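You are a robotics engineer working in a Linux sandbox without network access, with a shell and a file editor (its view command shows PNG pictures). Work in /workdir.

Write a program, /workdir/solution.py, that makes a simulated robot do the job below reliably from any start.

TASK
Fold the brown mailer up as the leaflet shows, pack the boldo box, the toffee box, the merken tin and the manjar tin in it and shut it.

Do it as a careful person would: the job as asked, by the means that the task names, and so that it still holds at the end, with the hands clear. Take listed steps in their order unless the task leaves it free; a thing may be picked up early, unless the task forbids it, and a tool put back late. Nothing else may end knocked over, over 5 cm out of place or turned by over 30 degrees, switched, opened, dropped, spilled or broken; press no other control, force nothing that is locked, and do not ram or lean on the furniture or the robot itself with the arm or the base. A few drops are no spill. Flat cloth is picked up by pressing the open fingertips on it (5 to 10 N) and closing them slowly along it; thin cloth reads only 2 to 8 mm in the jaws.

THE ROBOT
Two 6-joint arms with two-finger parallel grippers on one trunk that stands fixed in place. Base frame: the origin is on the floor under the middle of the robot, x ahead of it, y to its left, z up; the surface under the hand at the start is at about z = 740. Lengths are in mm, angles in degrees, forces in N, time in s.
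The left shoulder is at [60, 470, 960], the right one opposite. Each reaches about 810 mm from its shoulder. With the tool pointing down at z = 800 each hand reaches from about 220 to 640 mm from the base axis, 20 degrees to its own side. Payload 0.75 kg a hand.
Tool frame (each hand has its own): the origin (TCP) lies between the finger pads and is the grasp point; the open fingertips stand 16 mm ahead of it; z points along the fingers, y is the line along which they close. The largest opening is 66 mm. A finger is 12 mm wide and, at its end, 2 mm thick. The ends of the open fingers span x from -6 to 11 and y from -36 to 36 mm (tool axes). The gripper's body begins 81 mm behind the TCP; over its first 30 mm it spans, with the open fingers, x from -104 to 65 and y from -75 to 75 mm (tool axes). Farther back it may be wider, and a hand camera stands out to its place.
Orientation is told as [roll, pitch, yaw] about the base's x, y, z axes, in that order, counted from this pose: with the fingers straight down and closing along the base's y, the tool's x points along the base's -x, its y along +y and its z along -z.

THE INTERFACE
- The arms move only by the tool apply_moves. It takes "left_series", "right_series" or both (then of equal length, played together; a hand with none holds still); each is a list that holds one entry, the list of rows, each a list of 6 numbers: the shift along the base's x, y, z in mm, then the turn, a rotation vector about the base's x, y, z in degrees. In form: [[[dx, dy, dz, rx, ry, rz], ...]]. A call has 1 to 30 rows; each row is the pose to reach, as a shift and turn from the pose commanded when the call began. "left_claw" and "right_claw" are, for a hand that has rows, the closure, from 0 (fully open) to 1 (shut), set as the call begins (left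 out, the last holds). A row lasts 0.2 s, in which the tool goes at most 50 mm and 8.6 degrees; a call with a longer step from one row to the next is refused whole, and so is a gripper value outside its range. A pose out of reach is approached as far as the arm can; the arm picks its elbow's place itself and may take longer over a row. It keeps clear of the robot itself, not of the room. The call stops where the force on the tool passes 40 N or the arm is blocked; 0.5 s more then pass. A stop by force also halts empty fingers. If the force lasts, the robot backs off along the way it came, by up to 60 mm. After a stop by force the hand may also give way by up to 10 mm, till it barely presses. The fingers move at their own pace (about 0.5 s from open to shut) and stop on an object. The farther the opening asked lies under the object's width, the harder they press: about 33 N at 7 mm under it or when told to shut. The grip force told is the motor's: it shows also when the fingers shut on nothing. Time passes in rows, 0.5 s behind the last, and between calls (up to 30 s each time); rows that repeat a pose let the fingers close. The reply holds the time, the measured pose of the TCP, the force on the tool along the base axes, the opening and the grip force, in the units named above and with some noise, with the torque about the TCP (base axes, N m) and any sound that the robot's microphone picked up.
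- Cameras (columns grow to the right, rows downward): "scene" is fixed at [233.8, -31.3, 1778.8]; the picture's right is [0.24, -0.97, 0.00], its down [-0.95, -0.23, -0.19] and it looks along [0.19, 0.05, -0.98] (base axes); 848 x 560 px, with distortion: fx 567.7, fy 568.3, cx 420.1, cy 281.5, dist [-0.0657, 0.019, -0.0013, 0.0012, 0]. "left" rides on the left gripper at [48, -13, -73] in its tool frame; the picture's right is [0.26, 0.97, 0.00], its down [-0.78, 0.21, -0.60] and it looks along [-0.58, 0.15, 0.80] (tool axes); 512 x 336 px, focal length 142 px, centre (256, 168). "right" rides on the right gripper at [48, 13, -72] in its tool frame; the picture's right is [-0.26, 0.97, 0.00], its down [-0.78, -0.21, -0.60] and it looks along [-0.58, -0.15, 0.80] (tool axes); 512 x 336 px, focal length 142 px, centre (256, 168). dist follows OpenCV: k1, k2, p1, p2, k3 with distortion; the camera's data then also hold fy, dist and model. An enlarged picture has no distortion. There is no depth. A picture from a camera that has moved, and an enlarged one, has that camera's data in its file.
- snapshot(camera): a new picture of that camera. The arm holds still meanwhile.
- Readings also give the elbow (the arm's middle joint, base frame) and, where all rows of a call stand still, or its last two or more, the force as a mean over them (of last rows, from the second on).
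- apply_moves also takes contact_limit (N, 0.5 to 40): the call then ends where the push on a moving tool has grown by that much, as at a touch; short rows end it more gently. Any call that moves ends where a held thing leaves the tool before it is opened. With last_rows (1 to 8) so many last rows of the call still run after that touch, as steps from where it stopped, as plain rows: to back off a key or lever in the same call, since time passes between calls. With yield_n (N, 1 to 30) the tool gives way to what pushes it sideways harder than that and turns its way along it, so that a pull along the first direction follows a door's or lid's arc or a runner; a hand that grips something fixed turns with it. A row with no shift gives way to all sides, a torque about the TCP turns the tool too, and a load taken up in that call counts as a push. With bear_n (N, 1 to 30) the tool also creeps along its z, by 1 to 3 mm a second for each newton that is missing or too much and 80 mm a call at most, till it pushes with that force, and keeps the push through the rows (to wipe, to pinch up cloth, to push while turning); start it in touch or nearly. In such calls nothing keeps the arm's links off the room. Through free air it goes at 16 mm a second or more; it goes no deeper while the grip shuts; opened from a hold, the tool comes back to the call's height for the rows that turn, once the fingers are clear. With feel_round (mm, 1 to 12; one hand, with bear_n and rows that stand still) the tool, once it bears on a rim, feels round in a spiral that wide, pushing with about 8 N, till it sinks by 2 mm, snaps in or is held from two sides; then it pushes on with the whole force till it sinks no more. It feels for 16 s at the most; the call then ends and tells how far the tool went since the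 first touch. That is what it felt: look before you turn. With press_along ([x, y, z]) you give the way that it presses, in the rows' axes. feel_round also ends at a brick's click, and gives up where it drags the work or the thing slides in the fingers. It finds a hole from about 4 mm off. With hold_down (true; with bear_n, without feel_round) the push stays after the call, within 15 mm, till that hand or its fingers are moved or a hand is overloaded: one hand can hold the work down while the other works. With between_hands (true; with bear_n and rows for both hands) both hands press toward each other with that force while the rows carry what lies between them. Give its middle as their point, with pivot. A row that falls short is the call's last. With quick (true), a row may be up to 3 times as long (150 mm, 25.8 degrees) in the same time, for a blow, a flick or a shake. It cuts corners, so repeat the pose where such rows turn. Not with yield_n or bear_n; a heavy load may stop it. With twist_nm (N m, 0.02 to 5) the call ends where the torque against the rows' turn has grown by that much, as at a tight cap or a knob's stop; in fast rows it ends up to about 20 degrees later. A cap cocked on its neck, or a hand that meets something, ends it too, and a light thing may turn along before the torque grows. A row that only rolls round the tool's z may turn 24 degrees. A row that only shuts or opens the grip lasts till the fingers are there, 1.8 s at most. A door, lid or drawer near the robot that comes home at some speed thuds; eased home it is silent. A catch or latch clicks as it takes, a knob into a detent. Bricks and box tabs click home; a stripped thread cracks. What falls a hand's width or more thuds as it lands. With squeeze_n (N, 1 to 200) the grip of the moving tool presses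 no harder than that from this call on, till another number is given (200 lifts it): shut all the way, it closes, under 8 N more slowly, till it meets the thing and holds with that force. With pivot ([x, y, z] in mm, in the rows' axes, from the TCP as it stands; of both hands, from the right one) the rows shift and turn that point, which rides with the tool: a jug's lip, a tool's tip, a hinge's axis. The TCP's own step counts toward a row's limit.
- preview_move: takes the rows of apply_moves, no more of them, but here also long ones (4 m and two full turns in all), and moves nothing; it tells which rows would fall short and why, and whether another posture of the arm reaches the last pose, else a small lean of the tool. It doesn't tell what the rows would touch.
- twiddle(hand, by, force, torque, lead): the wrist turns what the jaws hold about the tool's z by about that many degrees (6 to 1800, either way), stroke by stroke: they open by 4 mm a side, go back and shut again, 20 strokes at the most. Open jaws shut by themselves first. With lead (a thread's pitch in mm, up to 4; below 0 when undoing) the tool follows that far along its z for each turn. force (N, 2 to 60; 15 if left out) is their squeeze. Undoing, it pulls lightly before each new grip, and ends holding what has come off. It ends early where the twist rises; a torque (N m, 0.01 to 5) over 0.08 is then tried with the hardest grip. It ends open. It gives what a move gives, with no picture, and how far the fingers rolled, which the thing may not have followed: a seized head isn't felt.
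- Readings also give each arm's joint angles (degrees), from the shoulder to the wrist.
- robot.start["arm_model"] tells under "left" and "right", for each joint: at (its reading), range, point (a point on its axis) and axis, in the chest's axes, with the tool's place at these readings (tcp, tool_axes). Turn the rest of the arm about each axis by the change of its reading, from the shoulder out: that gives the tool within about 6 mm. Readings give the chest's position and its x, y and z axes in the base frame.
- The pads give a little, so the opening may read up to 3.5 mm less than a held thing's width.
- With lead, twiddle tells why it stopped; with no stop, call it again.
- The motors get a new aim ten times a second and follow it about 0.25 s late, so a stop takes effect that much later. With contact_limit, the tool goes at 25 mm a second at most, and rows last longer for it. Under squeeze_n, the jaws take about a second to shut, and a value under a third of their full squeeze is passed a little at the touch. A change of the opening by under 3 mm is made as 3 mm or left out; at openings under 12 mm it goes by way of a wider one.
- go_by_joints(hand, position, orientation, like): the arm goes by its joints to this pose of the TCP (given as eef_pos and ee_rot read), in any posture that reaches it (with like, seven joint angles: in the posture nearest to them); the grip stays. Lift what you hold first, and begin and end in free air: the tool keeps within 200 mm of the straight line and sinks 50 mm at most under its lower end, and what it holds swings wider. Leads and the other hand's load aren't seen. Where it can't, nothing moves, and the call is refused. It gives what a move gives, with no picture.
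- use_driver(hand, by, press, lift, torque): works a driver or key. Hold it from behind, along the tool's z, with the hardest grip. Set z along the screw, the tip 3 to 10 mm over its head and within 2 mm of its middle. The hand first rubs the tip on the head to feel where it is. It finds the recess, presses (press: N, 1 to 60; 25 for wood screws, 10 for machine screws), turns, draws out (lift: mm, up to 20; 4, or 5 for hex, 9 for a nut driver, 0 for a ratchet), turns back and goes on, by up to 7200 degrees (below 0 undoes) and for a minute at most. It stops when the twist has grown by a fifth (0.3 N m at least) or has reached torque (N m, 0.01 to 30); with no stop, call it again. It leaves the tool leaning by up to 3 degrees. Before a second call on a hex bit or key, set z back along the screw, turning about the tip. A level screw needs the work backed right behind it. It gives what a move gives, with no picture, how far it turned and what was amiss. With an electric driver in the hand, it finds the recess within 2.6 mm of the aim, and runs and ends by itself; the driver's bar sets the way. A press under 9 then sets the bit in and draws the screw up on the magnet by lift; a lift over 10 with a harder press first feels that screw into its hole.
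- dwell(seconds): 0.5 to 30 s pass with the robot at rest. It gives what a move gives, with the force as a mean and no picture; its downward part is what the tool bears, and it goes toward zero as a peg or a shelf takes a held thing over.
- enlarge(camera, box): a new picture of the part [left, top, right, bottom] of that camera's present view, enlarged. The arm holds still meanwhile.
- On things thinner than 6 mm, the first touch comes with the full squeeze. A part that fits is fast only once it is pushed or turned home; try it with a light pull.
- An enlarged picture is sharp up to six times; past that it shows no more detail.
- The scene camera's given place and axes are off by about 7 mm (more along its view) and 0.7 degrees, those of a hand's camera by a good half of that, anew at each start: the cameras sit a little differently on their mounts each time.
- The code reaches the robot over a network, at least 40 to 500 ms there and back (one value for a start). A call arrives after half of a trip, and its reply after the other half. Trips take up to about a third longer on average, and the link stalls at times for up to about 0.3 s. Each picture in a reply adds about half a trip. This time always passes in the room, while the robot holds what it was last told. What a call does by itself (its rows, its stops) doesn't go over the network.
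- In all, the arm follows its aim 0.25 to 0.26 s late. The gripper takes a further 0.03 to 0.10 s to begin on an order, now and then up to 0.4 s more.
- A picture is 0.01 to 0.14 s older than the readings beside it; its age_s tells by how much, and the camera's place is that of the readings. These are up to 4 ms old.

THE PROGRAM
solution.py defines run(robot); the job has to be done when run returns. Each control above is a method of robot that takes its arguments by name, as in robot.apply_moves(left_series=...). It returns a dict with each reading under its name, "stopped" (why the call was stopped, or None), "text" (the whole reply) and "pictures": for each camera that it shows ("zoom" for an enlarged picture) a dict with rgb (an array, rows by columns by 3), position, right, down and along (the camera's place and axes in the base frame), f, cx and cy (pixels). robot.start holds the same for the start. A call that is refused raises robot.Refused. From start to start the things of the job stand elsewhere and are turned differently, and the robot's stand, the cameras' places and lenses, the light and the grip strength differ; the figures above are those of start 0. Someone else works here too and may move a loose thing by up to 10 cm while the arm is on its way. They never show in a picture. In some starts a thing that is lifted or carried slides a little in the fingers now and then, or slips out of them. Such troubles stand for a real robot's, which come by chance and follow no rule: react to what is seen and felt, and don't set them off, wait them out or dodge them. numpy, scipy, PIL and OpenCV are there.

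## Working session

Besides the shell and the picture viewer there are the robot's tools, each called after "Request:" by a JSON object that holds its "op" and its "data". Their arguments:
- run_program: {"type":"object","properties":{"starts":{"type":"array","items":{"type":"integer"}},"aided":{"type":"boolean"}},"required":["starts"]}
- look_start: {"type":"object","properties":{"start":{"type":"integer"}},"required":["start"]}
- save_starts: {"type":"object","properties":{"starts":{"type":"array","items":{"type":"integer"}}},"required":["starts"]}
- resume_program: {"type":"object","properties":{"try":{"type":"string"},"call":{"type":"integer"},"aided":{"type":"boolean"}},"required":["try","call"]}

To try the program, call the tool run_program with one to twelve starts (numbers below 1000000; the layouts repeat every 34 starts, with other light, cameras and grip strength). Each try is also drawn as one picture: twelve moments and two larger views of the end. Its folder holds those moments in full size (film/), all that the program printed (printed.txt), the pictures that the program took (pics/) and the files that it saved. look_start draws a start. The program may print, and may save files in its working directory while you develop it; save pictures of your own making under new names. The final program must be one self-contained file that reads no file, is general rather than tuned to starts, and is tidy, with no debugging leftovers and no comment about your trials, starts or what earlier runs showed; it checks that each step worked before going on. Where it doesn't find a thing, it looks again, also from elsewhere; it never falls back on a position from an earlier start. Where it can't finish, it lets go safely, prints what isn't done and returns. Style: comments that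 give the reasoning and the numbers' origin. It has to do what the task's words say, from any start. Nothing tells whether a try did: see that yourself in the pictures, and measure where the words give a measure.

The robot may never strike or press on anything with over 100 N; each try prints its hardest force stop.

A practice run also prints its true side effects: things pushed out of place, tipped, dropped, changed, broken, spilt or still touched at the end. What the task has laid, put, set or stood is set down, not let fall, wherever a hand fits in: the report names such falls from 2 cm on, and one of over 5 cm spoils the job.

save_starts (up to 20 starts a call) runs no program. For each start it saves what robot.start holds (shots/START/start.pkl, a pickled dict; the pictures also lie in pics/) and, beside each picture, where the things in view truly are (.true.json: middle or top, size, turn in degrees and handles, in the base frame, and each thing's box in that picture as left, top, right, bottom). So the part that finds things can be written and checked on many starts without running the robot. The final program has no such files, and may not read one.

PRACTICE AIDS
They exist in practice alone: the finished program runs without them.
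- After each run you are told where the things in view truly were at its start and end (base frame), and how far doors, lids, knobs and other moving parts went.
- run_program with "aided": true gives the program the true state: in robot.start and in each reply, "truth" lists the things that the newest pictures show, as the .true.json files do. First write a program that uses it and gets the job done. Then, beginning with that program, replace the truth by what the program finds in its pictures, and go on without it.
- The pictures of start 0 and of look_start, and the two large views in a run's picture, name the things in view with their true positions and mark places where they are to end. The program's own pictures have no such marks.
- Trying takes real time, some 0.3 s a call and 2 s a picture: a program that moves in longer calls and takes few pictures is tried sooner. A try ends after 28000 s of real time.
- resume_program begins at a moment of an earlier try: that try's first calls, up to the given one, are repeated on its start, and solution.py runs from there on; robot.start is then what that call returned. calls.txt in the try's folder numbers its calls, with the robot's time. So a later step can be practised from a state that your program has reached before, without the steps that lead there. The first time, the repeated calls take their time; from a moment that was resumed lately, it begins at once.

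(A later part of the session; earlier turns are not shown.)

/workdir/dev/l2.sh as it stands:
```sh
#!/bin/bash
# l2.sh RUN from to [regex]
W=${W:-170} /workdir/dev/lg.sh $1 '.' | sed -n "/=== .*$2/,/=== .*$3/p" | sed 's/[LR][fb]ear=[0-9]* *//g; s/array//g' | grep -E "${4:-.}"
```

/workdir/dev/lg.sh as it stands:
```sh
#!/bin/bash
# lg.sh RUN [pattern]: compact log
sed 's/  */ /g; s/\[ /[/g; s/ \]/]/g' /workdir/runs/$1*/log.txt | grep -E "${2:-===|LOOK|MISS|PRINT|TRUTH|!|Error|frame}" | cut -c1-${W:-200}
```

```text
truly, parts that move: brown mailer right back ear turns from 90 (shut) to 0 (open) degrees: 0 at the start, -1.2 to 139.8 on the way, 89.5 at the end; brown mailer back wall turns from 90 (shut) to 0 (open) degrees: -0 at the start, -0 to 136.6 on the way, 91.3 at the end; brown mailer right outer wall turns from 90 (shut) to 0 (open) degrees: -0 at the start, -0 to 90 on the way, 89.6 at the end; brown mailer right lid wing turns from 90 (shut) to 0 (open) degrees: 0 at the start, 0 to 152.5 on the way, 91.2 at the end; brown mailer right wall top turns from 90 (shut) to 0 (open) degrees: 0 at the start, -0.3 to 136.9 on the way, 82 at the end; brown mailer lid turns from 90 (shut) to 0 (open) degrees: -0 at the start, -1.7 to 91.1 on the way, 91.1 at the end; brown mailer right inner wall turns from 90 (shut) to 0 (open) degrees: 0 at the start, 0 to 106.8 on the way, 97.3 at the end; brown mailer left inner wall turns from 90 (shut) to 0 (open) degrees: 0 at the start, 0 to 107.6 on the way, 94.7 at the end
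The mailer is folded, packed and shut.

start 8: the program ran to its end; ended at 1813 s after 932 calls; force stops 3, the hardest at 40 N; side effects: none; picture: runs/095_start8/film.png
truly, at the start (base frame, mm): brown mailer middle [260.0, 106.0, 741.0], turned -109.0 degrees; boldo box middle [420.0, 282.0, 755.0], turned -74.0 degrees; brown mailer inside top [264.0, 104.0, 743.0], turned -109.0 degrees; toffee box middle [504.0, 256.0, 751.0], turned 103.0 degrees; merken tin middle [377.0, -177.0, 755.0], turned 17.0 degrees; manjar tin middle [544.0, -110.0, 755.0], turned -55.0 degrees; brown mailer right lid wing middle [384.0, -58.0, 741.0], turned to 0.0 degrees (shut 90.0, open 0.0); brown mailer right back ear middle [299.0, -40.0, 741.0], turned to 0.0 degrees (shut 90.0, open 0.0); brown mailer lid middle [421.0, 49.0, 741.0], turned to -0.0 degrees (shut 90.0, open 0.0); brown mailer back wall middle [342.0, 77.0, 741.0], turned to -0.0 degrees (shut 90.0, open 0.0); brown mailer right outer wall middle [216.0, -20.0, 741.0], turned to -0.0 degrees (shut 90.0, open 0.0); brown mailer right wall top middle [206.0, -51.0, 741.0], turned to 0.0 degrees (shut 90.0, open 0.0); brown mailer right inner wall middle [195.0, -81.0, 741.0], turned to 0.0 degrees (shut 90.0, open 0.0); brown mailer tuck flap middle [498.0, 23.0, 741.0], turned to -0.0 degrees (shut 90.0, open 0.0); brown mailer left inner wall middle [326.0, 293.0, 741.0], turned to 0.0 degrees (shut 90.0, open 0.0); brown mailer left back ear middle [382.0, 196.0, 741.0], turned to 0.0 degrees (shut 90.0, open 0.0)
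truly, at the end (base frame, mm): brown mailer middle [431.0, -50.0, 742.0], turned -95.0 degrees; boldo box middle [434.0, -29.0, 758.0], turned 176.0 degrees; brown mailer inside top [435.0, -51.0, 743.0], turned -95.0 degrees; toffee box middle [431.0, 14.0, 754.0], turned -4.0 degrees; merken tin middle [404.0, -101.0, 758.0], turned 44.0 degrees; manjar tin middle [455.0, -95.0, 758.0], turned -23.0 degrees; brown mailer left lid wing middle [457.0, 40.0, 848.0], turned to 89.8 degrees (shut 90.0, open 0.0); brown mailer left wall top middle [439.0, 49.0, 801.0], turned to 82.5 degrees (shut 90.0, open 0.0); brown mailer left front ear middle [407.0, 52.0, 770.0], turned to 89.5 degrees (shut 90.0, open 0.0); brown mailer tuck flap middle [433.0, -51.0, 919.0], turned to 44.0 degrees (shut 90.0, open 0.0); brown mailer left inner wall middle [438.0, 46.0, 772.0], turned to 96.7 degrees (shut 90.0, open 0.0); brown mailer left outer wall middle [439.0, 53.0, 771.0], turned to 89.6 degrees (shut 90.0, open 0.0); brown mailer lid middle [471.0, -54.0, 853.0], turned to 14.6 degrees (shut 90.0, open 0.0); brown mailer front wall middle [374.0, -46.0, 771.0], turned to 89.4 degrees (shut 90.0, open 0.0); brown mailer right lid wing middle [442.0, -145.0, 848.0], turned to 85.6 degrees (shut 90.0, open 0.0); brown mailer back wall middle [486.0, -55.0, 771.0], turned to 91.3 degrees (shut 90.0, open 0.0)
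truly, parts that move: brown mailer right lid wing turns from 90 (shut) to 0 (open) degrees: 0 at the start, 0 to 151.2 on the way, 85.6 at the end; brown mailer right back ear turns from 90 (shut) to 0 (open) degrees: 0 at the start, -4.4 to 136.2 on the way, 89.5 at the end; brown mailer lid turns from 90 (shut) to 0 (open) degrees: -0 at the start, -1.3 to 33.9 on the way, 14.6 at the end; brown mailer back wall turns from 90 (shut) to 0 (open) degrees: -0 at the start, -0 to 137.6 on the way, 91.3 at the end; brown mailer right outer wall turns from 90 (shut) to 0 (open) degrees: -0 at the start, -0 to 90 on the way, 89.6 at the end; brown mailer right wall top turns from 90 (shut) to 0 (open) degrees: 0 at the start, -0.3 to 137 on the way, 82.1 at the end; brown mailer right inner wall turns from 90 (shut) to 0 (open) degrees: 0 at the start, -0.3 to 109.8 on the way, 97.2 at the end; brown mailer tuck flap turns from 90 (shut) to 0 (open) degrees: -0 at the start, -14.7 to 74.6 on the way, 44 at the end
moving the mailer: the move was stopped: stopped in row 1 (right hand): the force on the tool passed its limit at 40 N (the readings are from after the stop); the commanded pose is now the measured one; looking again
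moving the mailer: the move was stopped: stopped in row 1 (right hand): the force on the tool passed its limit at 40 N (the readings are from after the stop); the commanded pose is now the measured one; looking again
moving the mailer: the move was stopped: stopped in row 1 (right hand): the force on the tool passed its limit at 40 N (the readings are from after the stop); the commanded pose is now the measured one; looking again
folding the tuck: the left hand was kept from its way; looking again
Not done: the tuck, and all after it (the left hand was kept from its way).
The hands could not be drawn back.

start 12: the program ran to its end; ended at 1718 s after 860 calls; force stops 0; side effects: none; picture: runs/095_start12/film.png
truly, at the start (base frame, mm): brown mailer middle [243.0, -43.0, 741.0], turned -113.0 degrees; boldo box middle [482.0, 114.0, 755.0], turned 118.0 degrees; brown mailer inside top [246.0, -44.0, 743.0], turned -113.0 degrees; toffee box middle [432.0, 291.0, 751.0], turned 77.0 degrees; merken tin middle [563.0, -426.0, 755.0], turned -55.0 degrees; manjar tin middle [476.0, -268.0, 755.0], turned -85.0 degrees; brown mailer left wall top middle [307.0, 110.0, 741.0], turned to 0.0 degrees (shut 90.0, open 0.0); brown mailer left outer wall middle [294.0, 80.0, 741.0], turned to -0.0 degrees (shut 90.0, open 0.0); brown mailer left back ear middle [369.0, 40.0, 741.0], turned to 0.0 degrees (shut 90.0, open 0.0); brown mailer left inner wall middle [319.0, 140.0, 741.0], turned to 0.0 degrees (shut 90.0, open 0.0); brown mailer right lid wing middle [357.0, -213.0, 741.0], turned to 0.0 degrees (shut 90.0, open 0.0); brown mailer lid middle [400.0, -108.0, 741.0], turned to -0.0 degrees (shut 90.0, open 0.0); brown mailer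 right back ear middle [273.0, -190.0, 741.0], turned to 0.0 degrees (shut 90.0, open 0.0); brown mailer left front ear middle [213.0, 105.0, 741.0], turned to -0.0 degrees (shut 90.0, open 0.0); brown mailer left lid wing middle [444.0, -4.0, 741.0], turned to 0.0 degrees (shut 90.0, open 0.0); brown mailer tuck flap middle [474.0, -139.0, 741.0], turned to -0.0 degrees (shut 90.0, open 0.0)
truly, at the end (base frame, mm): brown mailer middle [391.0, 0.0, 741.0], turned -84.0 degrees; boldo box middle [388.0, 20.0, 758.0], turned 4.0 degrees; brown mailer right wall top middle [401.0, -100.0, 801.0], turned to 81.2 degrees (shut 90.0, open 0.0); brown mailer left wall top middle [380.0, 99.0, 801.0], turned to 83.6 degrees (shut 90.0, open 0.0); brown mailer right lid wing middle [401.0, -92.0, 776.0], turned to 89.3 degrees (shut 90.0, open 0.0); brown mailer right outer wall middle [401.0, -103.0, 771.0], turned to 89.6 degrees (shut 90.0, open 0.0); brown mailer right front ear middle [369.0, -103.0, 770.0], turned to 89.5 degrees (shut 90.0, open 0.0); brown mailer left lid wing middle [382.0, 90.0, 777.0], turned to 92.3 degrees (shut 90.0, open 0.0); brown mailer left outer wall middle [380.0, 102.0, 771.0], turned to 89.6 degrees (shut 90.0, open 0.0); brown mailer right inner wall middle [401.0, -96.0, 773.0], turned to 98.1 degrees (shut 90.0, open 0.0); brown mailer left inner wall middle [381.0, 95.0, 772.0], turned to 95.6 degrees (shut 90.0, open 0.0); brown mailer left front ear middle [348.0, 96.0, 770.0], turned to 89.5 degrees (shut 90.0, open 0.0); brown mailer lid middle [391.0, 0.0, 798.0], turned to 91.2 degrees (shut 90.0, open 0.0); brown mailer front wall middle [334.0, -6.0, 771.0], turned to 89.1 degrees (shut 90.0, open 0.0); brown mailer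 tuck flap middle [337.0, -6.0, 770.0], turned to 88.4 degrees (shut 90.0, open 0.0); brown mailer back wall middle [446.0, 5.0, 771.0], turned to 91.3 degrees (shut 90.0, open 0.0)
truly, parts that move: brown mailer left wall top turns from 90 (shut) to 0 (open) degrees: 0 at the start, -0.3 to 135.1 on the way, 83.6 at the end; brown mailer left outer wall turns from 90 (shut) to 0 (open) degrees: -0 at the start, -0.9 to 90.4 on the way, 89.6 at the end; brown mailer left back ear turns from 90 (shut) to 0 (open) degrees: 0 at the start, -1.1 to 140.2 on the way, 89.5 at the end; brown mailer left inner wall turns from 90 (shut) to 0 (open) degrees: 0 at the start, -0.2 to 107.7 on the way, 95.6 at the end; brown mailer right lid wing turns from 90 (shut) to 0 (open) degrees: 0 at the start, 0 to 149.4 on the way, 89.3 at the end; brown mailer lid turns from 90 (shut) to 0 (open) degrees: -0 at the start, -1.3 to 91.2 on the way, 91.2 at the end; brown mailer right back ear turns from 90 (shut) to 0 (open) degrees: 0 at the start, -1.2 to 135.3 on the way, 89.5 at the end; brown mailer left front ear turns from 90 (shut) to 0 (open) degrees: -0 at the start, -0.8 to 135.2 on the way, 89.5 at the end
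The mailer is folded, packed and shut.

start 17: the program ran to its end; ended at 1799 s after 914 calls; force stops 2, the hardest at 40 N; side effects: none; picture: runs/095_start17/film.png
truly, at the start (base frame, mm): brown mailer middle [323.0, 120.0, 741.0], turned -112.0 degrees; boldo box middle [545.0, 337.0, 755.0], turned 161.0 degrees; brown mailer inside top [327.0, 118.0, 743.0], turned -112.0 degrees; toffee box middle [393.0, 392.0, 751.0], turned -172.0 degrees; merken tin middle [335.0, -331.0, 755.0], turned 109.0 degrees; manjar tin middle [310.0, -199.0, 755.0], turned 62.0 degrees; brown mailer right back ear middle [356.0, -28.0, 741.0], turned to 0.0 degrees (shut 90.0, open 0.0); brown mailer right outer wall middle [274.0, -4.0, 741.0], turned to -0.0 degrees (shut 90.0, open 0.0); brown mailer right wall top middle [262.0, -35.0, 741.0], turned to 0.0 degrees (shut 90.0, open 0.0); brown mailer right lid wing middle [440.0, -49.0, 741.0], turned to 0.0 degrees (shut 90.0, open 0.0); brown mailer right inner wall middle [250.0, -65.0, 741.0], turned to 0.0 degrees (shut 90.0, open 0.0); brown mailer back wall middle [403.0, 88.0, 741.0], turned to -0.0 degrees (shut 90.0, open 0.0); brown mailer lid middle [482.0, 57.0, 741.0], turned to -0.0 degrees (shut 90.0, open 0.0); brown mailer right front ear middle [198.0, 35.0, 741.0], turned to -0.0 degrees (shut 90.0, open 0.0); brown mailer left front ear middle [291.0, 267.0, 741.0], turned to -0.0 degrees (shut 90.0, open 0.0); brown mailer left outer wall middle [372.0, 243.0, 741.0], turned to -0.0 degrees (shut 90.0, open 0.0)
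truly, at the end (base frame, mm): brown mailer middle [552.0, 24.0, 741.0], turned -88.0 degrees; boldo box middle [532.0, 42.0, 758.0], turned 2.0 degrees; brown mailer inside top [556.0, 24.0, 743.0], turned -88.0 degrees; toffee box middle [529.0, 88.0, 754.0], turned -178.0 degrees; merken tin middle [520.0, -26.0, 758.0], turned 144.0 degrees; manjar tin middle [571.0, -30.0, 758.0], turned 74.0 degrees; brown mailer tuck flap middle [546.0, 24.0, 920.0], turned to 1.5 degrees (shut 90.0, open 0.0); brown mailer left lid wing middle [562.0, 116.0, 840.0], turned to 91.6 degrees (shut 90.0, open 0.0); brown mailer left wall top middle [549.0, 124.0, 801.0], turned to 83.5 degrees (shut 90.0, open 0.0); brown mailer right lid wing middle [567.0, -67.0, 840.0], turned to 91.7 degrees (shut 90.0, open 0.0); brown mailer right wall top middle [555.0, -76.0, 801.0], turned to 82.1 degrees (shut 90.0, open 0.0); brown mailer right front ear middle [523.0, -77.0, 770.0], turned to 89.5 degrees (shut 90.0, open 0.0); brown mailer left outer wall middle [549.0, 127.0, 771.0], turned to 89.5 degrees (shut 90.0, open 0.0); brown mailer left inner wall middle [550.0, 120.0, 772.0], turned to 95.8 degrees (shut 90.0, open 0.0); brown mailer right outer wall middle [555.0, -80.0, 771.0], turned to 89.6 degrees (shut 90.0, open 0.0); brown mailer lid middle [584.0, 25.0, 849.0], turned to 28.5 degrees (shut 90.0, open 0.0)
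truly, parts that move: brown mailer right back ear turns from 90 (shut) to 0 (open) degrees: 0 at the start, -1.3 to 137.3 on the way, 89.5 at the end; brown mailer right outer wall turns from 90 (shut) to 0 (open) degrees: -0 at the start, -0 to 89.9 on the way, 89.6 at the end; brown mailer right wall top turns from 90 (shut) to 0 (open) degrees: 0 at the start, -0.3 to 136.4 on the way, 82.1 at the end; brown mailer right lid wing turns from 90 (shut) to 0 (open) degrees: 0 at the start, 0 to 153.5 on the way, 91.7 at the end; brown mailer right inner wall turns from 90 (shut) to 0 (open) degrees: 0 at the start, -0.1 to 108.5 on the way, 97.2 at the end; brown mailer back wall turns from 90 (shut) to 0 (open) degrees: -0 at the start, -0 to 136.3 on the way, 89.2 at the end; brown mailer lid turns from 90 (shut) to 0 (open) degrees: -0 at the start, -2 to 66.4 on the way, 28.5 at the end; brown mailer right front ear turns from 90 (shut) to 0 (open) degrees: -0 at the start, -1.3 to 131.1 on the way, 89.5 at the end
moving the mailer: the move was stopped: stopped in row 1 (right hand): the force on the tool passed its limit at 40 N (the readings are from after the stop); the commanded pose is now the measured one; looking again
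moving the mailer: the move was stopped: stopped in row 1 (right hand): the force on the tool passed its limit at 40 N (the readings are from after the stop); the commanded pose is now the measured one; looking again
Not done: the tuck, and all after it (the mailer is not seen clearly).

start 19: the program ran to its end; ended at 1839 s after 922 calls; force stops 0; side effects: none; picture: runs/095_start19/film.png
truly, at the start (base frame, mm): brown mailer middle [359.0, -94.0, 741.0], turned -60.0 degrees; boldo box middle [315.0, 292.0, 755.0], turned 10.0 degrees; brown mailer inside top [363.0, -92.0, 743.0], turned -60.0 degrees; toffee box middle [426.0, 164.0, 751.0], turned -170.0 degrees; merken tin middle [311.0, -391.0, 755.0], turned -29.0 degrees; manjar tin middle [578.0, -286.0, 755.0], turned -179.0 degrees; brown mailer right inner wall middle [458.0, -266.0, 741.0], turned to 0.0 degrees (shut 90.0, open 0.0); brown mailer left back ear middle [371.0, 57.0, 741.0], turned to 0.0 degrees (shut 90.0, open 0.0); brown mailer left outer wall middle [293.0, 22.0, 741.0], turned to -0.0 degrees (shut 90.0, open 0.0); brown mailer left wall top middle [277.0, 50.0, 741.0], turned to 0.0 degrees (shut 90.0, open 0.0); brown mailer right wall top middle [442.0, -238.0, 741.0], turned to 0.0 degrees (shut 90.0, open 0.0); brown mailer left inner wall middle [261.0, 78.0, 741.0], turned to 0.0 degrees (shut 90.0, open 0.0); brown mailer right outer wall middle [425.0, -209.0, 741.0], turned to -0.0 degrees (shut 90.0, open 0.0); brown mailer right front ear middle [348.0, -244.0, 741.0], turned to -0.0 degrees (shut 90.0, open 0.0); brown mailer left lid wing middle [451.0, 90.0, 741.0], turned to 0.0 degrees (shut 90.0, open 0.0); brown mailer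 back wall middle [434.0, -51.0, 741.0], turned to -0.0 degrees (shut 90.0, open 0.0)
truly, at the end (base frame, mm): brown mailer middle [393.0, -1.0, 741.0], turned -88.0 degrees; boldo box middle [396.0, 16.0, 758.0], turned 1.0 degrees; manjar tin middle [424.0, -44.0, 758.0], turned -144.0 degrees; brown mailer right wall top middle [397.0, -101.0, 801.0], turned to 83.5 degrees (shut 90.0, open 0.0); brown mailer left wall top middle [389.0, 99.0, 801.0], turned to 82.6 degrees (shut 90.0, open 0.0); brown mailer right outer wall middle [397.0, -105.0, 771.0], turned to 89.6 degrees (shut 90.0, open 0.0); brown mailer right lid wing middle [397.0, -91.0, 777.0], turned to 94.4 degrees (shut 90.0, open 0.0); brown mailer right inner wall middle [397.0, -98.0, 772.0], turned to 95.8 degrees (shut 90.0, open 0.0); brown mailer right front ear middle [365.0, -103.0, 770.0], turned to 89.5 degrees (shut 90.0, open 0.0); brown mailer left outer wall middle [388.0, 102.0, 771.0], turned to 89.6 degrees (shut 90.0, open 0.0); brown mailer left lid wing middle [389.0, 89.0, 777.0], turned to 95.2 degrees (shut 90.0, open 0.0); brown mailer left inner wall middle [389.0, 95.0, 772.0], turned to 96.7 degrees (shut 90.0, open 0.0); brown mailer left front ear middle [357.0, 98.0, 770.0], turned to 89.5 degrees (shut 90.0, open 0.0); brown mailer lid middle [393.0, -1.0, 798.0], turned to 91.1 degrees (shut 90.0, open 0.0); brown mailer front wall middle [336.0, -4.0, 771.0], turned to 89.1 degrees (shut 90.0, open 0.0); brown mailer tuck flap middle [339.0, -3.0, 770.0], turned to 88.4 degrees (shut 90.0, open 0.0)
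truly, parts that move: brown mailer right inner wall turns from 90 (shut) to 0 (open) degrees: 0 at the start, -0.3 to 107.4 on the way, 95.8 at the end; brown mailer left back ear turns from 90 (shut) to 0 (open) degrees: 0 at the start, -1.3 to 140.2 on the way, 89.5 at the end; brown mailer left outer wall turns from 90 (shut) to 0 (open) degrees: -0 at the start, -0.4 to 90.4 on the way, 89.6 at the end; brown mailer left wall top turns from 90 (shut) to 0 (open) degrees: 0 at the start, -0.4 to 119.8 on the way, 82.6 at the end; brown mailer right wall top turns from 90 (shut) to 0 (open) degrees: 0 at the start, -0.4 to 134.7 on the way, 83.5 at the end; brown mailer left inner wall turns from 90 (shut) to 0 (open) degrees: 0 at the start, -1.4 to 109.3 on the way, 96.7 at the end; brown mailer right outer wall turns from 90 (shut) to 0 (open) degrees: -0 at the start, -0 to 90 on the way, 89.6 at the end; brown mailer right front ear turns from 90 (shut) to 0 (open) degrees: -0 at the start, -1.3 to 129.4 on the way, 89.5 at the end
The mailer is folded, packed and shut.

start 26: the program ran to its end; ended at 2125 s after 973 calls; force stops 0; side effects: none; picture: runs/095_start26/film.png
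truly, at the start (base frame, mm): brown mailer middle [357.0, -134.0, 741.0], turned -116.0 degrees; boldo box middle [329.0, 123.0, 755.0], turned -15.0 degrees; brown mailer inside top [361.0, -135.0, 743.0], turned -116.0 degrees; toffee box middle [536.0, 183.0, 751.0], turned -137.0 degrees; merken tin middle [711.0, -334.0, 755.0], turned 161.0 degrees; manjar tin middle [495.0, -454.0, 755.0], turned -145.0 degrees; brown mailer right back ear middle [380.0, -283.0, 741.0], turned to 0.0 degrees (shut 90.0, open 0.0); brown mailer right outer wall middle [300.0, -254.0, 741.0], turned to -0.0 degrees (shut 90.0, open 0.0); brown mailer right wall top middle [286.0, -283.0, 741.0], turned to 0.0 degrees (shut 90.0, open 0.0); brown mailer right lid wing middle [463.0, -310.0, 741.0], turned to 0.0 degrees (shut 90.0, open 0.0); brown mailer right inner wall middle [272.0, -312.0, 741.0], turned to 0.0 degrees (shut 90.0, open 0.0); brown mailer back wall middle [435.0, -171.0, 741.0], turned to -0.0 degrees (shut 90.0, open 0.0); brown mailer lid middle [511.0, -207.0, 741.0], turned to -0.0 degrees (shut 90.0, open 0.0); brown mailer right front ear middle [227.0, -210.0, 741.0], turned to -0.0 degrees (shut 90.0, open 0.0); brown mailer front wall middle [280.0, -97.0, 741.0], turned to 0.0 degrees (shut 90.0, open 0.0); brown mailer tuck flap middle [584.0, -242.0, 741.0], turned to -0.0 degrees (shut 90.0, open 0.0)
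truly, at the end (base frame, mm): brown mailer middle [412.0, -2.0, 741.0], turned -84.0 degrees; boldo box middle [409.0, 18.0, 758.0], turned -172.0 degrees; merken tin middle [384.0, -50.0, 758.0], turned -165.0 degrees; brown mailer left wall top middle [401.0, 98.0, 801.0], turned to 84.3 degrees (shut 90.0, open 0.0); brown mailer right wall top middle [423.0, -101.0, 801.0], turned to 81.5 degrees (shut 90.0, open 0.0); brown mailer left lid wing middle [398.0, 89.0, 792.0], turned to 92.0 degrees (shut 90.0, open 0.0); brown mailer right lid wing middle [418.0, -93.0, 792.0], turned to 90.4 degrees (shut 90.0, open 0.0); brown mailer right front ear middle [392.0, -105.0, 770.0], turned to 89.5 degrees (shut 90.0, open 0.0); brown mailer left outer wall middle [400.0, 101.0, 771.0], turned to 89.6 degrees (shut 90.0, open 0.0); brown mailer right outer wall middle [424.0, -104.0, 771.0], turned to 89.6 degrees (shut 90.0, open 0.0); brown mailer left inner wall middle [401.0, 94.0, 772.0], turned to 95.0 degrees (shut 90.0, open 0.0); brown mailer right inner wall middle [423.0, -97.0, 773.0], turned to 97.7 degrees (shut 90.0, open 0.0); brown mailer left front ear middle [369.0, 94.0, 770.0], turned to 89.5 degrees (shut 90.0, open 0.0); brown mailer lid middle [414.0, -1.0, 813.0], turned to 75.3 degrees (shut 90.0, open 0.0); brown mailer tuck flap middle [360.0, -7.0, 800.0], turned to 100.8 degrees (shut 90.0, open 0.0); brown mailer front wall middle [356.0, -8.0, 771.0], turned to 89.4 degrees (shut 90.0, open 0.0)
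truly, parts that move: brown mailer right back ear turns from 90 (shut) to 0 (open) degrees: 0 at the start, -1.2 to 137.1 on the way, 89.5 at the end; brown mailer right outer wall turns from 90 (shut) to 0 (open) degrees: -0 at the start, -0 to 90.4 on the way, 89.6 at the end; brown mailer right wall top turns from 90 (shut) to 0 (open) degrees: 0 at the start, -0.5 to 133.9 on the way, 81.5 at the end; brown mailer right lid wing turns from 90 (shut) to 0 (open) degrees: 0 at the start, 0 to 151.3 on the way, 90.4 at the end; brown mailer right inner wall turns from 90 (shut) to 0 (open) degrees: 0 at the start, -0.1 to 109.4 on the way, 97.7 at the end; brown mailer back wall turns from 90 (shut) to 0 (open) degrees: -0 at the start, -0 to 137.1 on the way, 91.3 at the end; brown mailer lid turns from 90 (shut) to 0 (open) degrees: -0 at the start, -4.7 to 75.6 on the way, 75.3 at the end; brown mailer right front ear turns from 90 (shut) to 0 (open) degrees: -0 at the start, -1.3 to 135.1 on the way, 89.5 at the end
raising the front wall: the jaws missed the ear; looking again
lifting the left front ear: the finger slides off the edge; looking again
The mailer is folded, packed and shut.

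start 30: the program ran to its end; ended at 1998 s after 862 calls; force stops 0; side effects: none; picture: runs/095_start30/film.png
truly, at the start (base frame, mm): brown mailer middle [276.0, -87.0, 741.0], turned -107.0 degrees; boldo box middle [488.0, 300.0, 755.0], turned -170.0 degrees; brown mailer inside top [279.0, -88.0, 743.0], turned -107.0 degrees; toffee box middle [520.0, 184.0, 751.0], turned -176.0 degrees; merken tin middle [427.0, -469.0, 755.0], turned 154.0 degrees; manjar tin middle [360.0, -358.0, 755.0], turned 116.0 degrees; brown mailer right back ear middle [321.0, -231.0, 741.0], turned to 0.0 degrees (shut 90.0, open 0.0); brown mailer right lid wing middle [407.0, -245.0, 741.0], turned to 0.0 degrees (shut 90.0, open 0.0); brown mailer left outer wall middle [314.0, 41.0, 741.0], turned to -0.0 degrees (shut 90.0, open 0.0); brown mailer left front ear middle [230.0, 57.0, 741.0], turned to -0.0 degrees (shut 90.0, open 0.0); brown mailer back wall middle [358.0, -111.0, 741.0], turned to -0.0 degrees (shut 90.0, open 0.0); brown mailer left wall top middle [323.0, 72.0, 741.0], turned to 0.0 degrees (shut 90.0, open 0.0); brown mailer right outer wall middle [238.0, -214.0, 741.0], turned to -0.0 degrees (shut 90.0, open 0.0); brown mailer lid middle [439.0, -136.0, 741.0], turned to -0.0 degrees (shut 90.0, open 0.0); brown mailer left inner wall middle [332.0, 103.0, 741.0], turned to 0.0 degrees (shut 90.0, open 0.0); brown mailer right wall top middle [228.0, -246.0, 741.0], turned to 0.0 degrees (shut 90.0, open 0.0)
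truly, at the end (base frame, mm): brown mailer middle [398.0, 2.0, 741.0], turned -87.0 degrees; boldo box middle [404.0, 20.0, 758.0], turned -177.0 degrees; manjar tin middle [430.0, -42.0, 758.0], turned 149.0 degrees; brown mailer left wall top middle [393.0, 102.0, 801.0], turned to 84.2 degrees (shut 90.0, open 0.0); brown mailer right wall top middle [403.0, -98.0, 801.0], turned to 81.1 degrees (shut 90.0, open 0.0); brown mailer right lid wing middle [403.0, -90.0, 776.0], turned to 89.9 degrees (shut 90.0, open 0.0); brown mailer left lid wing middle [394.0, 93.0, 777.0], turned to 91.7 degrees (shut 90.0, open 0.0); brown mailer right outer wall middle [403.0, -102.0, 771.0], turned to 89.6 degrees (shut 90.0, open 0.0); brown mailer left outer wall middle [393.0, 105.0, 771.0], turned to 89.6 degrees (shut 90.0, open 0.0); brown mailer right front ear middle [371.0, -100.0, 770.0], turned to 89.5 degrees (shut 90.0, open 0.0); brown mailer right inner wall middle [403.0, -95.0, 773.0], turned to 98.1 degrees (shut 90.0, open 0.0); brown mailer left inner wall middle [393.0, 98.0, 772.0], turned to 95.0 degrees (shut 90.0, open 0.0); brown mailer left front ear middle [361.0, 100.0, 770.0], turned to 89.5 degrees (shut 90.0, open 0.0); brown mailer lid middle [398.0, 2.0, 798.0], turned to 91.1 degrees (shut 90.0, open 0.0); brown mailer front wall middle [341.0, -1.0, 771.0], turned to 89.1 degrees (shut 90.0, open 0.0); brown mailer tuck flap middle [344.0, -1.0, 770.0], turned to 88.5 degrees (shut 90.0, open 0.0)
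truly, parts that move: brown mailer right back ear turns from 90 (shut) to 0 (open) degrees: 0 at the start, -1.2 to 136.6 on the way, 89.5 at the end; brown mailer right lid wing turns from 90 (shut) to 0 (open) degrees: 0 at the start, 0 to 150.4 on the way, 89.9 at the end; brown mailer left outer wall turns from 90 (shut) to 0 (open) degrees: -0 at the start, -0.4 to 90.3 on the way, 89.6 at the end; brown mailer left front ear turns from 90 (shut) to 0 (open) degrees: -0 at the start, -0.5 to 133.6 on the way, 89.5 at the end; brown mailer back wall turns from 90 (shut) to 0 (open) degrees: -0 at the start, -0 to 137 on the way, 91.3 at the end; brown mailer left wall top turns from 90 (shut) to 0 (open) degrees: 0 at the start, -0.3 to 136.6 on the way, 84.2 at the end; brown mailer right outer wall turns from 90 (shut) to 0 (open) degrees: -0 at the start, -0 to 90 on the way, 89.6 at the end; brown mailer lid turns from 90 (shut) to 0 (open) degrees: -0 at the start, -0.7 to 91.1 on the way, 91.1 at the end
The mailer is folded, packed and shut.

start 31: the program ran to its end; ended at 2009 s after 925 calls; force stops 0; side effects: none; picture: runs/095_start31/film.png
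truly, at the start (base frame, mm): brown mailer middle [244.0, -64.0, 741.0], turned -91.0 degrees; boldo box middle [412.0, 409.0, 755.0], turned -82.0 degrees; brown mailer inside top [248.0, -64.0, 743.0], turned -91.0 degrees; toffee box middle [428.0, 292.0, 751.0], turned -88.0 degrees; merken tin middle [404.0, -356.0, 755.0], turned 148.0 degrees; manjar tin middle [507.0, -235.0, 755.0], turned 123.0 degrees; brown mailer left back ear middle [331.0, 59.0, 741.0], turned to 0.0 degrees (shut 90.0, open 0.0); brown mailer left wall top middle [248.0, 102.0, 741.0], turned to 0.0 degrees (shut 90.0, open 0.0); brown mailer left outer wall middle [247.0, 69.0, 741.0], turned to -0.0 degrees (shut 90.0, open 0.0); brown mailer left inner wall middle [248.0, 134.0, 741.0], turned to 0.0 degrees (shut 90.0, open 0.0); brown mailer left lid wing middle [418.0, 46.0, 741.0], turned to 0.0 degrees (shut 90.0, open 0.0); brown mailer back wall middle [330.0, -66.0, 741.0], turned to -0.0 degrees (shut 90.0, open 0.0); brown mailer left front ear middle [162.0, 63.0, 741.0], turned to -0.0 degrees (shut 90.0, open 0.0); brown mailer lid middle [414.0, -68.0, 741.0], turned to -0.0 degrees (shut 90.0, open 0.0); brown mailer right outer wall middle [241.0, -197.0, 741.0], turned to -0.0 degrees (shut 90.0, open 0.0); brown mailer right back ear middle [326.0, -191.0, 741.0], turned to 0.0 degrees (shut 90.0, open 0.0)
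truly, at the end (base frame, mm): brown mailer middle [400.0, 4.0, 741.0], turned -86.0 degrees; boldo box middle [398.0, 24.0, 758.0], turned -176.0 degrees; brown mailer left wall top middle [393.0, 104.0, 801.0], turned to 84.4 degrees (shut 90.0, open 0.0); brown mailer right wall top middle [406.0, -96.0, 801.0], turned to 82.5 degrees (shut 90.0, open 0.0); brown mailer left lid wing middle [394.0, 95.0, 777.0], turned to 91.5 degrees (shut 90.0, open 0.0); brown mailer left outer wall middle [393.0, 107.0, 771.0], turned to 89.6 degrees (shut 90.0, open 0.0); brown mailer right lid wing middle [406.0, -88.0, 776.0], turned to 90.0 degrees (shut 90.0, open 0.0); brown mailer right outer wall middle [406.0, -100.0, 771.0], turned to 89.6 degrees (shut 90.0, open 0.0); brown mailer left inner wall middle [394.0, 100.0, 772.0], turned to 94.8 degrees (shut 90.0, open 0.0); brown mailer right front ear middle [374.0, -98.0, 770.0], turned to 89.5 degrees (shut 90.0, open 0.0); brown mailer right inner wall middle [405.0, -93.0, 772.0], turned to 96.8 degrees (shut 90.0, open 0.0); brown mailer left front ear middle [361.0, 102.0, 770.0], turned to 89.5 degrees (shut 90.0, open 0.0); brown mailer right back ear middle [437.0, -94.0, 769.0], turned to 89.5 degrees (shut 90.0, open 0.0); brown mailer lid middle [400.0, 4.0, 798.0], turned to 91.1 degrees (shut 90.0, open 0.0); brown mailer front wall middle [343.0, 0.0, 771.0], turned to 89.1 degrees (shut 90.0, open 0.0); brown mailer tuck flap middle [346.0, 0.0, 770.0], turned to 88.4 degrees (shut 90.0, open 0.0)
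truly, parts that move: brown mailer left back ear turns from 90 (shut) to 0 (open) degrees: 0 at the start, -1.1 to 136 on the way, 89.5 at the end; brown mailer left wall top turns from 90 (shut) to 0 (open) degrees: 0 at the start, -0.4 to 133.5 on the way, 84.4 at the end; brown mailer left outer wall turns from 90 (shut) to 0 (open) degrees: -0 at the start, -1.1 to 90.3 on the way, 89.6 at the end; brown mailer left inner wall turns from 90 (shut) to 0 (open) degrees: 0 at the start, 0 to 108 on the way, 94.8 at the end; brown mailer left lid wing turns from 90 (shut) to 0 (open) degrees: 0 at the start, 0 to 153 on the way, 91.5 at the end; brown mailer back wall turns from 90 (shut) to 0 (open) degrees: -0 at the start, -0 to 137.4 on the way, 91.3 at the end; brown mailer left front ear turns from 90 (shut) to 0 (open) degrees: -0 at the start, -1.1 to 131.4 on the way, 89.5 at the end; brown mailer lid turns from 90 (shut) to 0 (open) degrees: -0 at the start, -1.5 to 91.1 on the way, 91.1 at the end
lifting the left front ear: the finger slides off the edge; looking again
The mailer is folded, packed and shut.

start 32: the program ran to its end; ended at 1729 s after 839 calls; force stops 0; side effects: none; picture: runs/095_start32/film.png
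truly, at the start (base frame, mm): brown mailer middle [283.0, 16.0, 741.0], turned -86.0 degrees; boldo box middle [555.0, 277.0, 755.0], turned -59.0 degrees; brown mailer inside top [287.0, 16.0, 743.0], turned -86.0 degrees; toffee box middle [338.0, 295.0, 751.0], turned 68.0 degrees; merken tin middle [544.0, -257.0, 755.0], turned 60.0 degrees; manjar tin middle [434.0, -216.0, 755.0], turned -90.0 degrees; brown mailer left back ear middle [359.0, 147.0, 741.0], turned to 0.0 degrees (shut 90.0, open 0.0); brown mailer left lid wing middle [446.0, 142.0, 741.0], turned to 0.0 degrees (shut 90.0, open 0.0); brown mailer left inner wall middle [269.0, 213.0, 741.0], turned to 0.0 degrees (shut 90.0, open 0.0); brown mailer left wall top middle [271.0, 181.0, 741.0], turned to 0.0 degrees (shut 90.0, open 0.0); brown mailer left outer wall middle [274.0, 149.0, 741.0], turned to -0.0 degrees (shut 90.0, open 0.0); brown mailer back wall middle [369.0, 22.0, 741.0], turned to -0.0 degrees (shut 90.0, open 0.0); brown mailer lid middle [453.0, 29.0, 741.0], turned to -0.0 degrees (shut 90.0, open 0.0); brown mailer left front ear middle [190.0, 134.0, 741.0], turned to -0.0 degrees (shut 90.0, open 0.0); brown mailer right outer wall middle [293.0, -117.0, 741.0], turned to -0.0 degrees (shut 90.0, open 0.0); brown mailer right wall top middle [296.0, -150.0, 741.0], turned to 0.0 degrees (shut 90.0, open 0.0)
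truly, at the end (base frame, mm): brown mailer middle [402.0, -6.0, 741.0], turned -86.0 degrees; boldo box middle [400.0, 15.0, 758.0], turned -178.0 degrees; brown mailer right wall top middle [409.0, -105.0, 801.0], turned to 81.1 degrees (shut 90.0, open 0.0); brown mailer left wall top middle [394.0, 94.0, 801.0], turned to 84.0 degrees (shut 90.0, open 0.0); brown mailer right front ear middle [377.0, -108.0, 770.0], turned to 89.5 degrees (shut 90.0, open 0.0); brown mailer right lid wing middle [409.0, -97.0, 776.0], turned to 91.3 degrees (shut 90.0, open 0.0); brown mailer right outer wall middle [410.0, -109.0, 771.0], turned to 89.6 degrees (shut 90.0, open 0.0); brown mailer right inner wall middle [409.0, -102.0, 773.0], turned to 98.2 degrees (shut 90.0, open 0.0); brown mailer left lid wing middle [395.0, 86.0, 777.0], turned to 90.8 degrees (shut 90.0, open 0.0); brown mailer left outer wall middle [394.0, 98.0, 771.0], turned to 89.6 degrees (shut 90.0, open 0.0); brown mailer left inner wall middle [394.0, 91.0, 772.0], turned to 95.3 degrees (shut 90.0, open 0.0); brown mailer left front ear middle [362.0, 92.0, 770.0], turned to 89.5 degrees (shut 90.0, open 0.0); brown mailer lid middle [402.0, -6.0, 798.0], turned to 91.1 degrees (shut 90.0, open 0.0); brown mailer front wall middle [345.0, -10.0, 771.0], turned to 89.1 degrees (shut 90.0, open 0.0); brown mailer tuck flap middle [348.0, -10.0, 770.0], turned to 88.4 degrees (shut 90.0, open 0.0); brown mailer back wall middle [457.0, -1.0, 771.0], turned to 91.3 degrees (shut 90.0, open 0.0)
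truly, parts that move: brown mailer left back ear turns from 90 (shut) to 0 (open) degrees: 0 at the start, -0.9 to 139.9 on the way, 89.5 at the end; brown mailer left lid wing turns from 90 (shut) to 0 (open) degrees: 0 at the start, -0.4 to 151.8 on the way, 90.8 at the end; brown mailer left inner wall turns from 90 (shut) to 0 (open) degrees: 0 at the start, 0 to 110.5 on the way, 95.3 at the end; brown mailer left wall top turns from 90 (shut) to 0 (open) degrees: 0 at the start, -0.3 to 136.3 on the way, 84 at the end; brown mailer left outer wall turns from 90 (shut) to 0 (open) degrees: -0 at the start, -0.6 to 90.4 on the way, 89.6 at the end; brown mailer back wall turns from 90 (shut) to 0 (open) degrees: -0 at the start, -0 to 137 on the way, 91.3 at the end; brown mailer lid turns from 90 (shut) to 0 (open) degrees: -0 at the start, -1.6 to 91.1 on the way, 91.1 at the end; brown mailer left front ear turns from 90 (shut) to 0 (open) degrees: -0 at the start, -0.2 to 136 on the way, 89.5 at the end
The mailer is folded, packed and shut.

start 34: the program ran to its end; ended at 1827 s after 923 calls; force stops 2, the hardest at 40 N; side effects: none; picture: runs/095_start34/film.png
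truly, at the start (base frame, mm): brown mailer middle [347.0, 40.0, 741.0], turned -126.0 degrees; boldo box middle [343.0, 378.0, 755.0], turned 150.0 degrees; brown mailer inside top [350.0, 38.0, 743.0], turned -126.0 degrees; toffee box middle [577.0, 122.0, 751.0], turned 4.0 degrees; merken tin middle [473.0, -253.0, 755.0], turned -121.0 degrees; manjar tin middle [618.0, -209.0, 755.0], turned 127.0 degrees; brown mailer left front ear middle [352.0, 191.0, 741.0], turned to -0.0 degrees (shut 90.0, open 0.0); brown mailer right wall top middle [248.0, -94.0, 741.0], turned to 0.0 degrees (shut 90.0, open 0.0); brown mailer front wall middle [277.0, 91.0, 741.0], turned to 0.0 degrees (shut 90.0, open 0.0); brown mailer right outer wall middle [268.0, -67.0, 741.0], turned to -0.0 degrees (shut 90.0, open 0.0); brown mailer right inner wall middle [229.0, -120.0, 741.0], turned to 0.0 degrees (shut 90.0, open 0.0); brown mailer right back ear middle [341.0, -111.0, 741.0], turned to 0.0 degrees (shut 90.0, open 0.0); brown mailer left outer wall middle [425.0, 147.0, 741.0], turned to -0.0 degrees (shut 90.0, open 0.0); brown mailer left wall top middle [445.0, 174.0, 741.0], turned to 0.0 degrees (shut 90.0, open 0.0); brown mailer right front ear middle [204.0, -10.0, 741.0], turned to -0.0 degrees (shut 90.0, open 0.0); brown mailer left inner wall middle [464.0, 200.0, 741.0], turned to 0.0 degrees (shut 90.0, open 0.0)
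truly, at the end (base frame, mm): brown mailer middle [454.0, 139.0, 741.0], turned -89.0 degrees; boldo box middle [454.0, 158.0, 758.0], turned 1.0 degrees; merken tin middle [430.0, 89.0, 758.0], turned -90.0 degrees; brown mailer left wall top middle [453.0, 239.0, 801.0], turned to 83.2 degrees (shut 90.0, open 0.0); brown mailer left lid wing middle [450.0, 228.0, 794.0], turned to 96.8 degrees (shut 90.0, open 0.0); brown mailer lid middle [457.0, 139.0, 814.0], turned to 75.2 degrees (shut 90.0, open 0.0); brown mailer tuck flap middle [402.0, 138.0, 802.0], turned to 100.1 degrees (shut 90.0, open 0.0); brown mailer left front ear middle [421.0, 238.0, 770.0], turned to 89.5 degrees (shut 90.0, open 0.0); brown mailer left inner wall middle [453.0, 235.0, 772.0], turned to 96.1 degrees (shut 90.0, open 0.0); brown mailer left outer wall middle [453.0, 242.0, 771.0], turned to 89.6 degrees (shut 90.0, open 0.0); brown mailer front wall middle [398.0, 138.0, 771.0], turned to 89.3 degrees (shut 90.0, open 0.0); brown mailer back wall middle [511.0, 139.0, 771.0], turned to 90.3 degrees (shut 90.0, open 0.0); brown mailer right lid wing middle [452.0, 47.0, 793.0], turned to 90.1 degrees (shut 90.0, open 0.0); brown mailer right wall top middle [455.0, 38.0, 801.0], turned to 82.2 degrees (shut 90.0, open 0.0); brown mailer right inner wall middle [455.0, 42.0, 772.0], turned to 97.0 degrees (shut 90.0, open 0.0); brown mailer right front ear middle [424.0, 38.0, 770.0], turned to 89.5 degrees (shut 90.0, open 0.0)
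truly, parts that move: brown mailer left front ear turns from 90 (shut) to 0 (open) degrees: -0 at the start, -0.7 to 133.3 on the way, 89.5 at the end; brown mailer right wall top turns from 90 (shut) to 0 (open) degrees: 0 at the start, -0.3 to 134.9 on the way, 82.2 at the end; brown mailer front wall turns from 90 (shut) to 0 (open) degrees: 0 at the start, -0.1 to 137.2 on the way, 89.3 at the end; brown mailer right outer wall turns from 90 (shut) to 0 (open) degrees: -0 at the start, -0 to 89.8 on the way, 89.6 at the end; brown mailer right inner wall turns from 90 (shut) to 0 (open) degrees: 0 at the start, -0.1 to 106.6 on the way, 97 at the end; brown mailer right back ear turns from 90 (shut) to 0 (open) degrees: 0 at the start, -1.2 to 137.8 on the way, 89.5 at the end; brown mailer left outer wall turns from 90 (shut) to 0 (open) degrees: -0 at the start, -0.4 to 90.2 on the way, 89.6 at the end; brown mailer left wall top turns from 90 (shut) to 0 (open) degrees: 0 at the start, -0.3 to 137.8 on the way, 83.2 at the end
folding the lid: the move was stopped: stopped in row 1 (right hand): the force on the tool passed its limit at 40 N (the readings are from after the stop); the commanded pose is now the measured one; looking again
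folding the lid: the move was stopped: stopped in row 1 (right hand): the force on the tool passed its limit at 40 N (the readings are from after the stop); the commanded pose is now the measured one; looking again
folding the lid: the right hand cannot reach [411. 122. 802.]; looking again
Not done: shutting the lid, and all after it (folding the lid did not work in 4 tries).
```

```bash
cd /workdir; f() { sed 's/L\(out\|top\|in\)=[0-9]* *//g; s/R\(out\|top\|in\)=[0-9]* *//g; s/ (the readings are from.*//'; }; W=250 dev/l2.sh 095_start8 'the right wing' 'NOPE' | f | cut -c1-170 | head -70
```

```text
=== the right wing: call 823, t 0, real 1361
[826] hold_tuck:1541 l [57.5 113.1 193.5] e [-1.8 -0.5 -1.8] F [-14 9 -3] w36 
[827] hold_tuck:1542 l [60.3 35.8 183.9] e [1.5 0.8 0.] F [-18 16 -4] w36 
[828] hold_tuck:1543 l [60.1 36. 184.] e [1.3 1. 0.1] F [-18 17 -5] w36 
[829] hold_tuck:1543 l [57.9 35.5 183.2] e [-0.9 0.4 -0.6] F [23 -20 2] w36 
[830] hold_tuck:1543 l [58.9 35.4 184.7] e [0. 0.4 0.9] F [23 -21 4] w36 
[831] hold_tuck:1544 l [60.7 33.8 185.4] e [1.9 -1.1 1.6] F [-20 16 0] w2 
[832] hold_tuck:1545 l [60.6 34.2 185.4] e [1.8 -0.8 1.6] F [-8 6 8] w2 
[835] sweep:1358 r [87.9 -163.9 142.8] e [-1.2 1.4 -0.8] F [2 0 4] w0 
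[836] sweep:1359 r [72.9 -130.3 122.5] e [-0.3 -1.8 0.] F [3 0 4] w0 
[837] sweep:1360 r [34.9 -61.5 121.7] e [-1.4 -0.9 -1.7] F [-10 -7 5] w0 
[839] sweep:1362 r [28.3 -199.5 170.4] e [1.4 -1.1 -0.3] F [11 2 -5] w0 
[840] release:1198 l [61.2 33.4 185.3] e [2.4 -1.6 1.5] F [21 -20 1] w2 
[841] release:1199 l [62.3 31.7 186.8] e [1.1 -1.7 1.5] F [-14 12 -2] w36 
[842] release:1200 l [62.2 166.1 206.5] e [-0.9 -1.5 0.5] F [16 -9 1] w36 
[849] LOOK true tilt 0 [406.6 -8.] 1.1 f=89 b=89 Lwing=90 Rwing=90
[849] LOOK seen [405.9 -8.6] 1.1 f=91 b=91 lid=-3 tuck=-2 Lwing=90 Rwing=94 (share 0.91, 1.4 s)
 MISS [-0.7 -0.6] 0.1 Lfear+12 Lbear+9 Lin-3 Rfear+16 Rbear+13 Rtop-9 Rwing+4
=== the tuck: call 849, t 0, real 1424
[852] shift:1236 r [-56.4 -66. 67.9] e [-1.4 -0.5 -3.1] F [-2 -4 3] w24 
[853] shift:1237 r [-51.9 -49.2 49.] e [3.8 10.9 17.6] F [-8 -8 16] w24 
[854] shift:1238 r [-47.4 -51.1 47.4] e [8.3 9.1 16.] F [3 9 33] w3 
[855] shift:1239 r [-45.7 -49. 48.2] e [10.1 1.4 16.8] F [-12 -15 32] w3 
 ![856] stopped in row 1 (right hand): the force on the tool passed its limit at 40 N
[856] shift:1240 r [-45.8 -47.7 48.4] e [0. 0. 0.] F [3 5 3] w3 
PRINT moving the mailer: the move was stopped: stopped in row 1 (right hand): the force on the tool passed its limit at 40 N
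[857] let_go:1044 r [-45.5 -47.8 48.5] e [0.2 -0.1 0.1] F [-4 -3 1] w3 
[858] let_go:1045 r [-45.2 -46.8 49.3] e [0.5 1. 0.9] F [-1 0 1] w19 
[859] let_go:1046 r [-46.1 -54.1 135.2] e [0.2 -1. -3.5] F [0 0 -9] w19 
[864] LOOK true tilt 0 [412.3 -8.1] 2.5 f=89 b=89 lid=13 Lwing=90 Rwing=91
[864] LOOK seen [410.7 -8.7] 3.4 f=91 b=94 lid=-5 tuck=-3 Lwing=91 Rwing=93 (share 0.71, 0.8 s)
 MISS [-1.5 -0.5] 0.9 b+5 lid-18 Lfear+15 Lbear+11 Lin-4 Rfear+16 Rbear+13 Rtop-9
[867] shift:1236 r [-56.4 -66.6 70.9] e [-1.2 -1.2 -0.1] F [2 2 5] w24 
[868] shift:1237 r [-45.2 -53.2 50.3] e [10.3 7.4 18.9] F [-10 -12 20] w25 
[869] shift:1238 r [-36.6 -54.3 50.5] e [19. 6.8 19.1] F [8 7 35] w3 
[870] shift:1239 r [-36.2 -51. 50.] e [26.5 -1.7 18.6] F [-7 -16 29] w3 
 ![871] stopped in row 1 (right hand): the force on the tool passed its limit at 40 N
[871] shift:1240 r [-33.5 -49.9 52.] e [0. 0. 0.] F [3 2 2] w3 
PRINT moving the mailer: the move was stopped: stopped in row 1 (right hand): the force on the tool passed its limit at 40 N
[872] let_go:1044 r [-33.4 -49.8 52.6] e [0.1 0.1 0.6] F [-1 -1 3] w3 
[873] let_go:1045 r [-35.4 -48.2 52.9] e [-2. 1.5 0.8] F [-1 1 2] w19 
[874] let_go:1046 r [-41.4 -57.1 136.7] e [-3.4 -2. -5.5] F [1 0 -7] w19 
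[879] LOOK true tilt 0 [432.7 2.5] 7.0 f=89 b=88 lid=16 Lwing=90 Rwing=91
[879] LOOK seen [431.6 1.9] 7.4 f=90 b=96 lid=-5 tuck=-2 Lwing=88 Rwing=95 (share 0.73, 0.9 s)
 MISS [-1.1 -0.6] 0.4 b+7 lid-22 Lfear+15 Lbear+11 Lin-4 Rfear+16 Rbear+13 Rtop-8 Rwing+5
[882] LOOK true tilt 0 [432.7 2.5] 7.0 f=89 b=88 lid=16 Lwing=90 Rwing=91
[882] LOOK seen [431.6 1.8] 7.1 f=89 b=98 lid=-7 tuck=-4 Lwing=88 Rwing=94 (share 0.76, 1.0 s)
 MISS [-1.1 -0.7] 0.1 b+10 lid-23 Lfear+17 Lbear+10 Lin-4 Rfear+16 Rbear+12 Rtop-8 Rwing+3
[885] shift:1236 r [-59.8 -64.4 70.5] e [-2.2 0.9 -0.5] F [2 2 4] w24 
[886] shift:1237 r [-47.4 -54.1 47.4] e [8.8 7. 16.] F [-10 -10 16] w24 
[887] shift:1238 r [-41.6 -56.5 47.] e [14.9 5.4 15.6] F [6 6 26] w3 
[888] shift:1239 r [-69.4 -54.6 46.8] e [19.5 -1. 15.4] F [12 7 15] w3 
 ![889] stopped in row 1 (right hand): the force on the tool passed its limit at 40 N
[889] shift:1240 r [-77.3 -52.4 41.2] e [0. 0. 0.] F [0 1 -3] w2 
PRINT moving the mailer: the move was stopped: stopped in row 1 (right hand): the force on the tool passed its limit at 40 N
[890] let_go:1044 r [-75.7 -53.9 41.2] e [1.7 -1.2 -0.] F [1 1 -3] w2 
[891] let_go:1045 r [-74.3 -54. 41.6] e [3.2 -1.2 0.4] F [4 6 -2] w18 
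[892] let_go:1046 r [-73.5 -62.7 132.4] e [3.5 -1.9 1.3] F [0 0 -8] w18 
[898] LOOK true tilt 0 [420.5 -6.2] -0.0 f=89 b=89 lid=14 Lwing=90 Rwing=83
[898] LOOK seen [419.5 -7.] 0.0 f=89 b=99 lid=-7 tuck=-4 Lwing=87 Rwing=95 (share 0.71, 0.9 s)
 MISS [-1. -0.8] 0.0 b+10 lid-21 tuck-3 Lfear+16 Lbear+11 Lin-4 Rfear+16 Rbear+12 Rtop-7 Rwing+12
[901] shift:1236 r [-58.6 -66.2 70.7] e [-0.6 -0.6 -0.3] F [3 1 5] w24 
[902] shift:1237 r [-57. -59.9 31.4] e [0.1 0.1 -0.] F [-7 -9 4] w24 
[903] shift:1238 r [-56.4 -59.1 32.2] e [0.8 0.9 0.8] F [-7 -10 3] w2 
[904] shift:1239 r [-67.3 -55.7 31.2] e [2.4 -2.7 -0.2] F [11 13 -7] w2 
[905] shift:1240 r [-70.4 -52.9 31.3] e [-0.7 0.1 -0.] F [8 10 -7] w2 
[906] release:1198 r [-70.4 -52.9 31.4] e [-0.7 0.1 0.1] F [7 10 -6] w2 
[907] release:1199 r [-71.9 -51.1 32.3] e [-1.5 1.8 0.9] F [9 12 -6] w24 
[908] release:1200 r [-75.6 -61.7 122.] e [-1.7 1.9 0.5] F [1 1 -8] w24 
[914] LOOK true tilt 0 [406.5 -0.5] -0.5 f=89 b=89 lid=13 Lwing=90 Rwing=80
```

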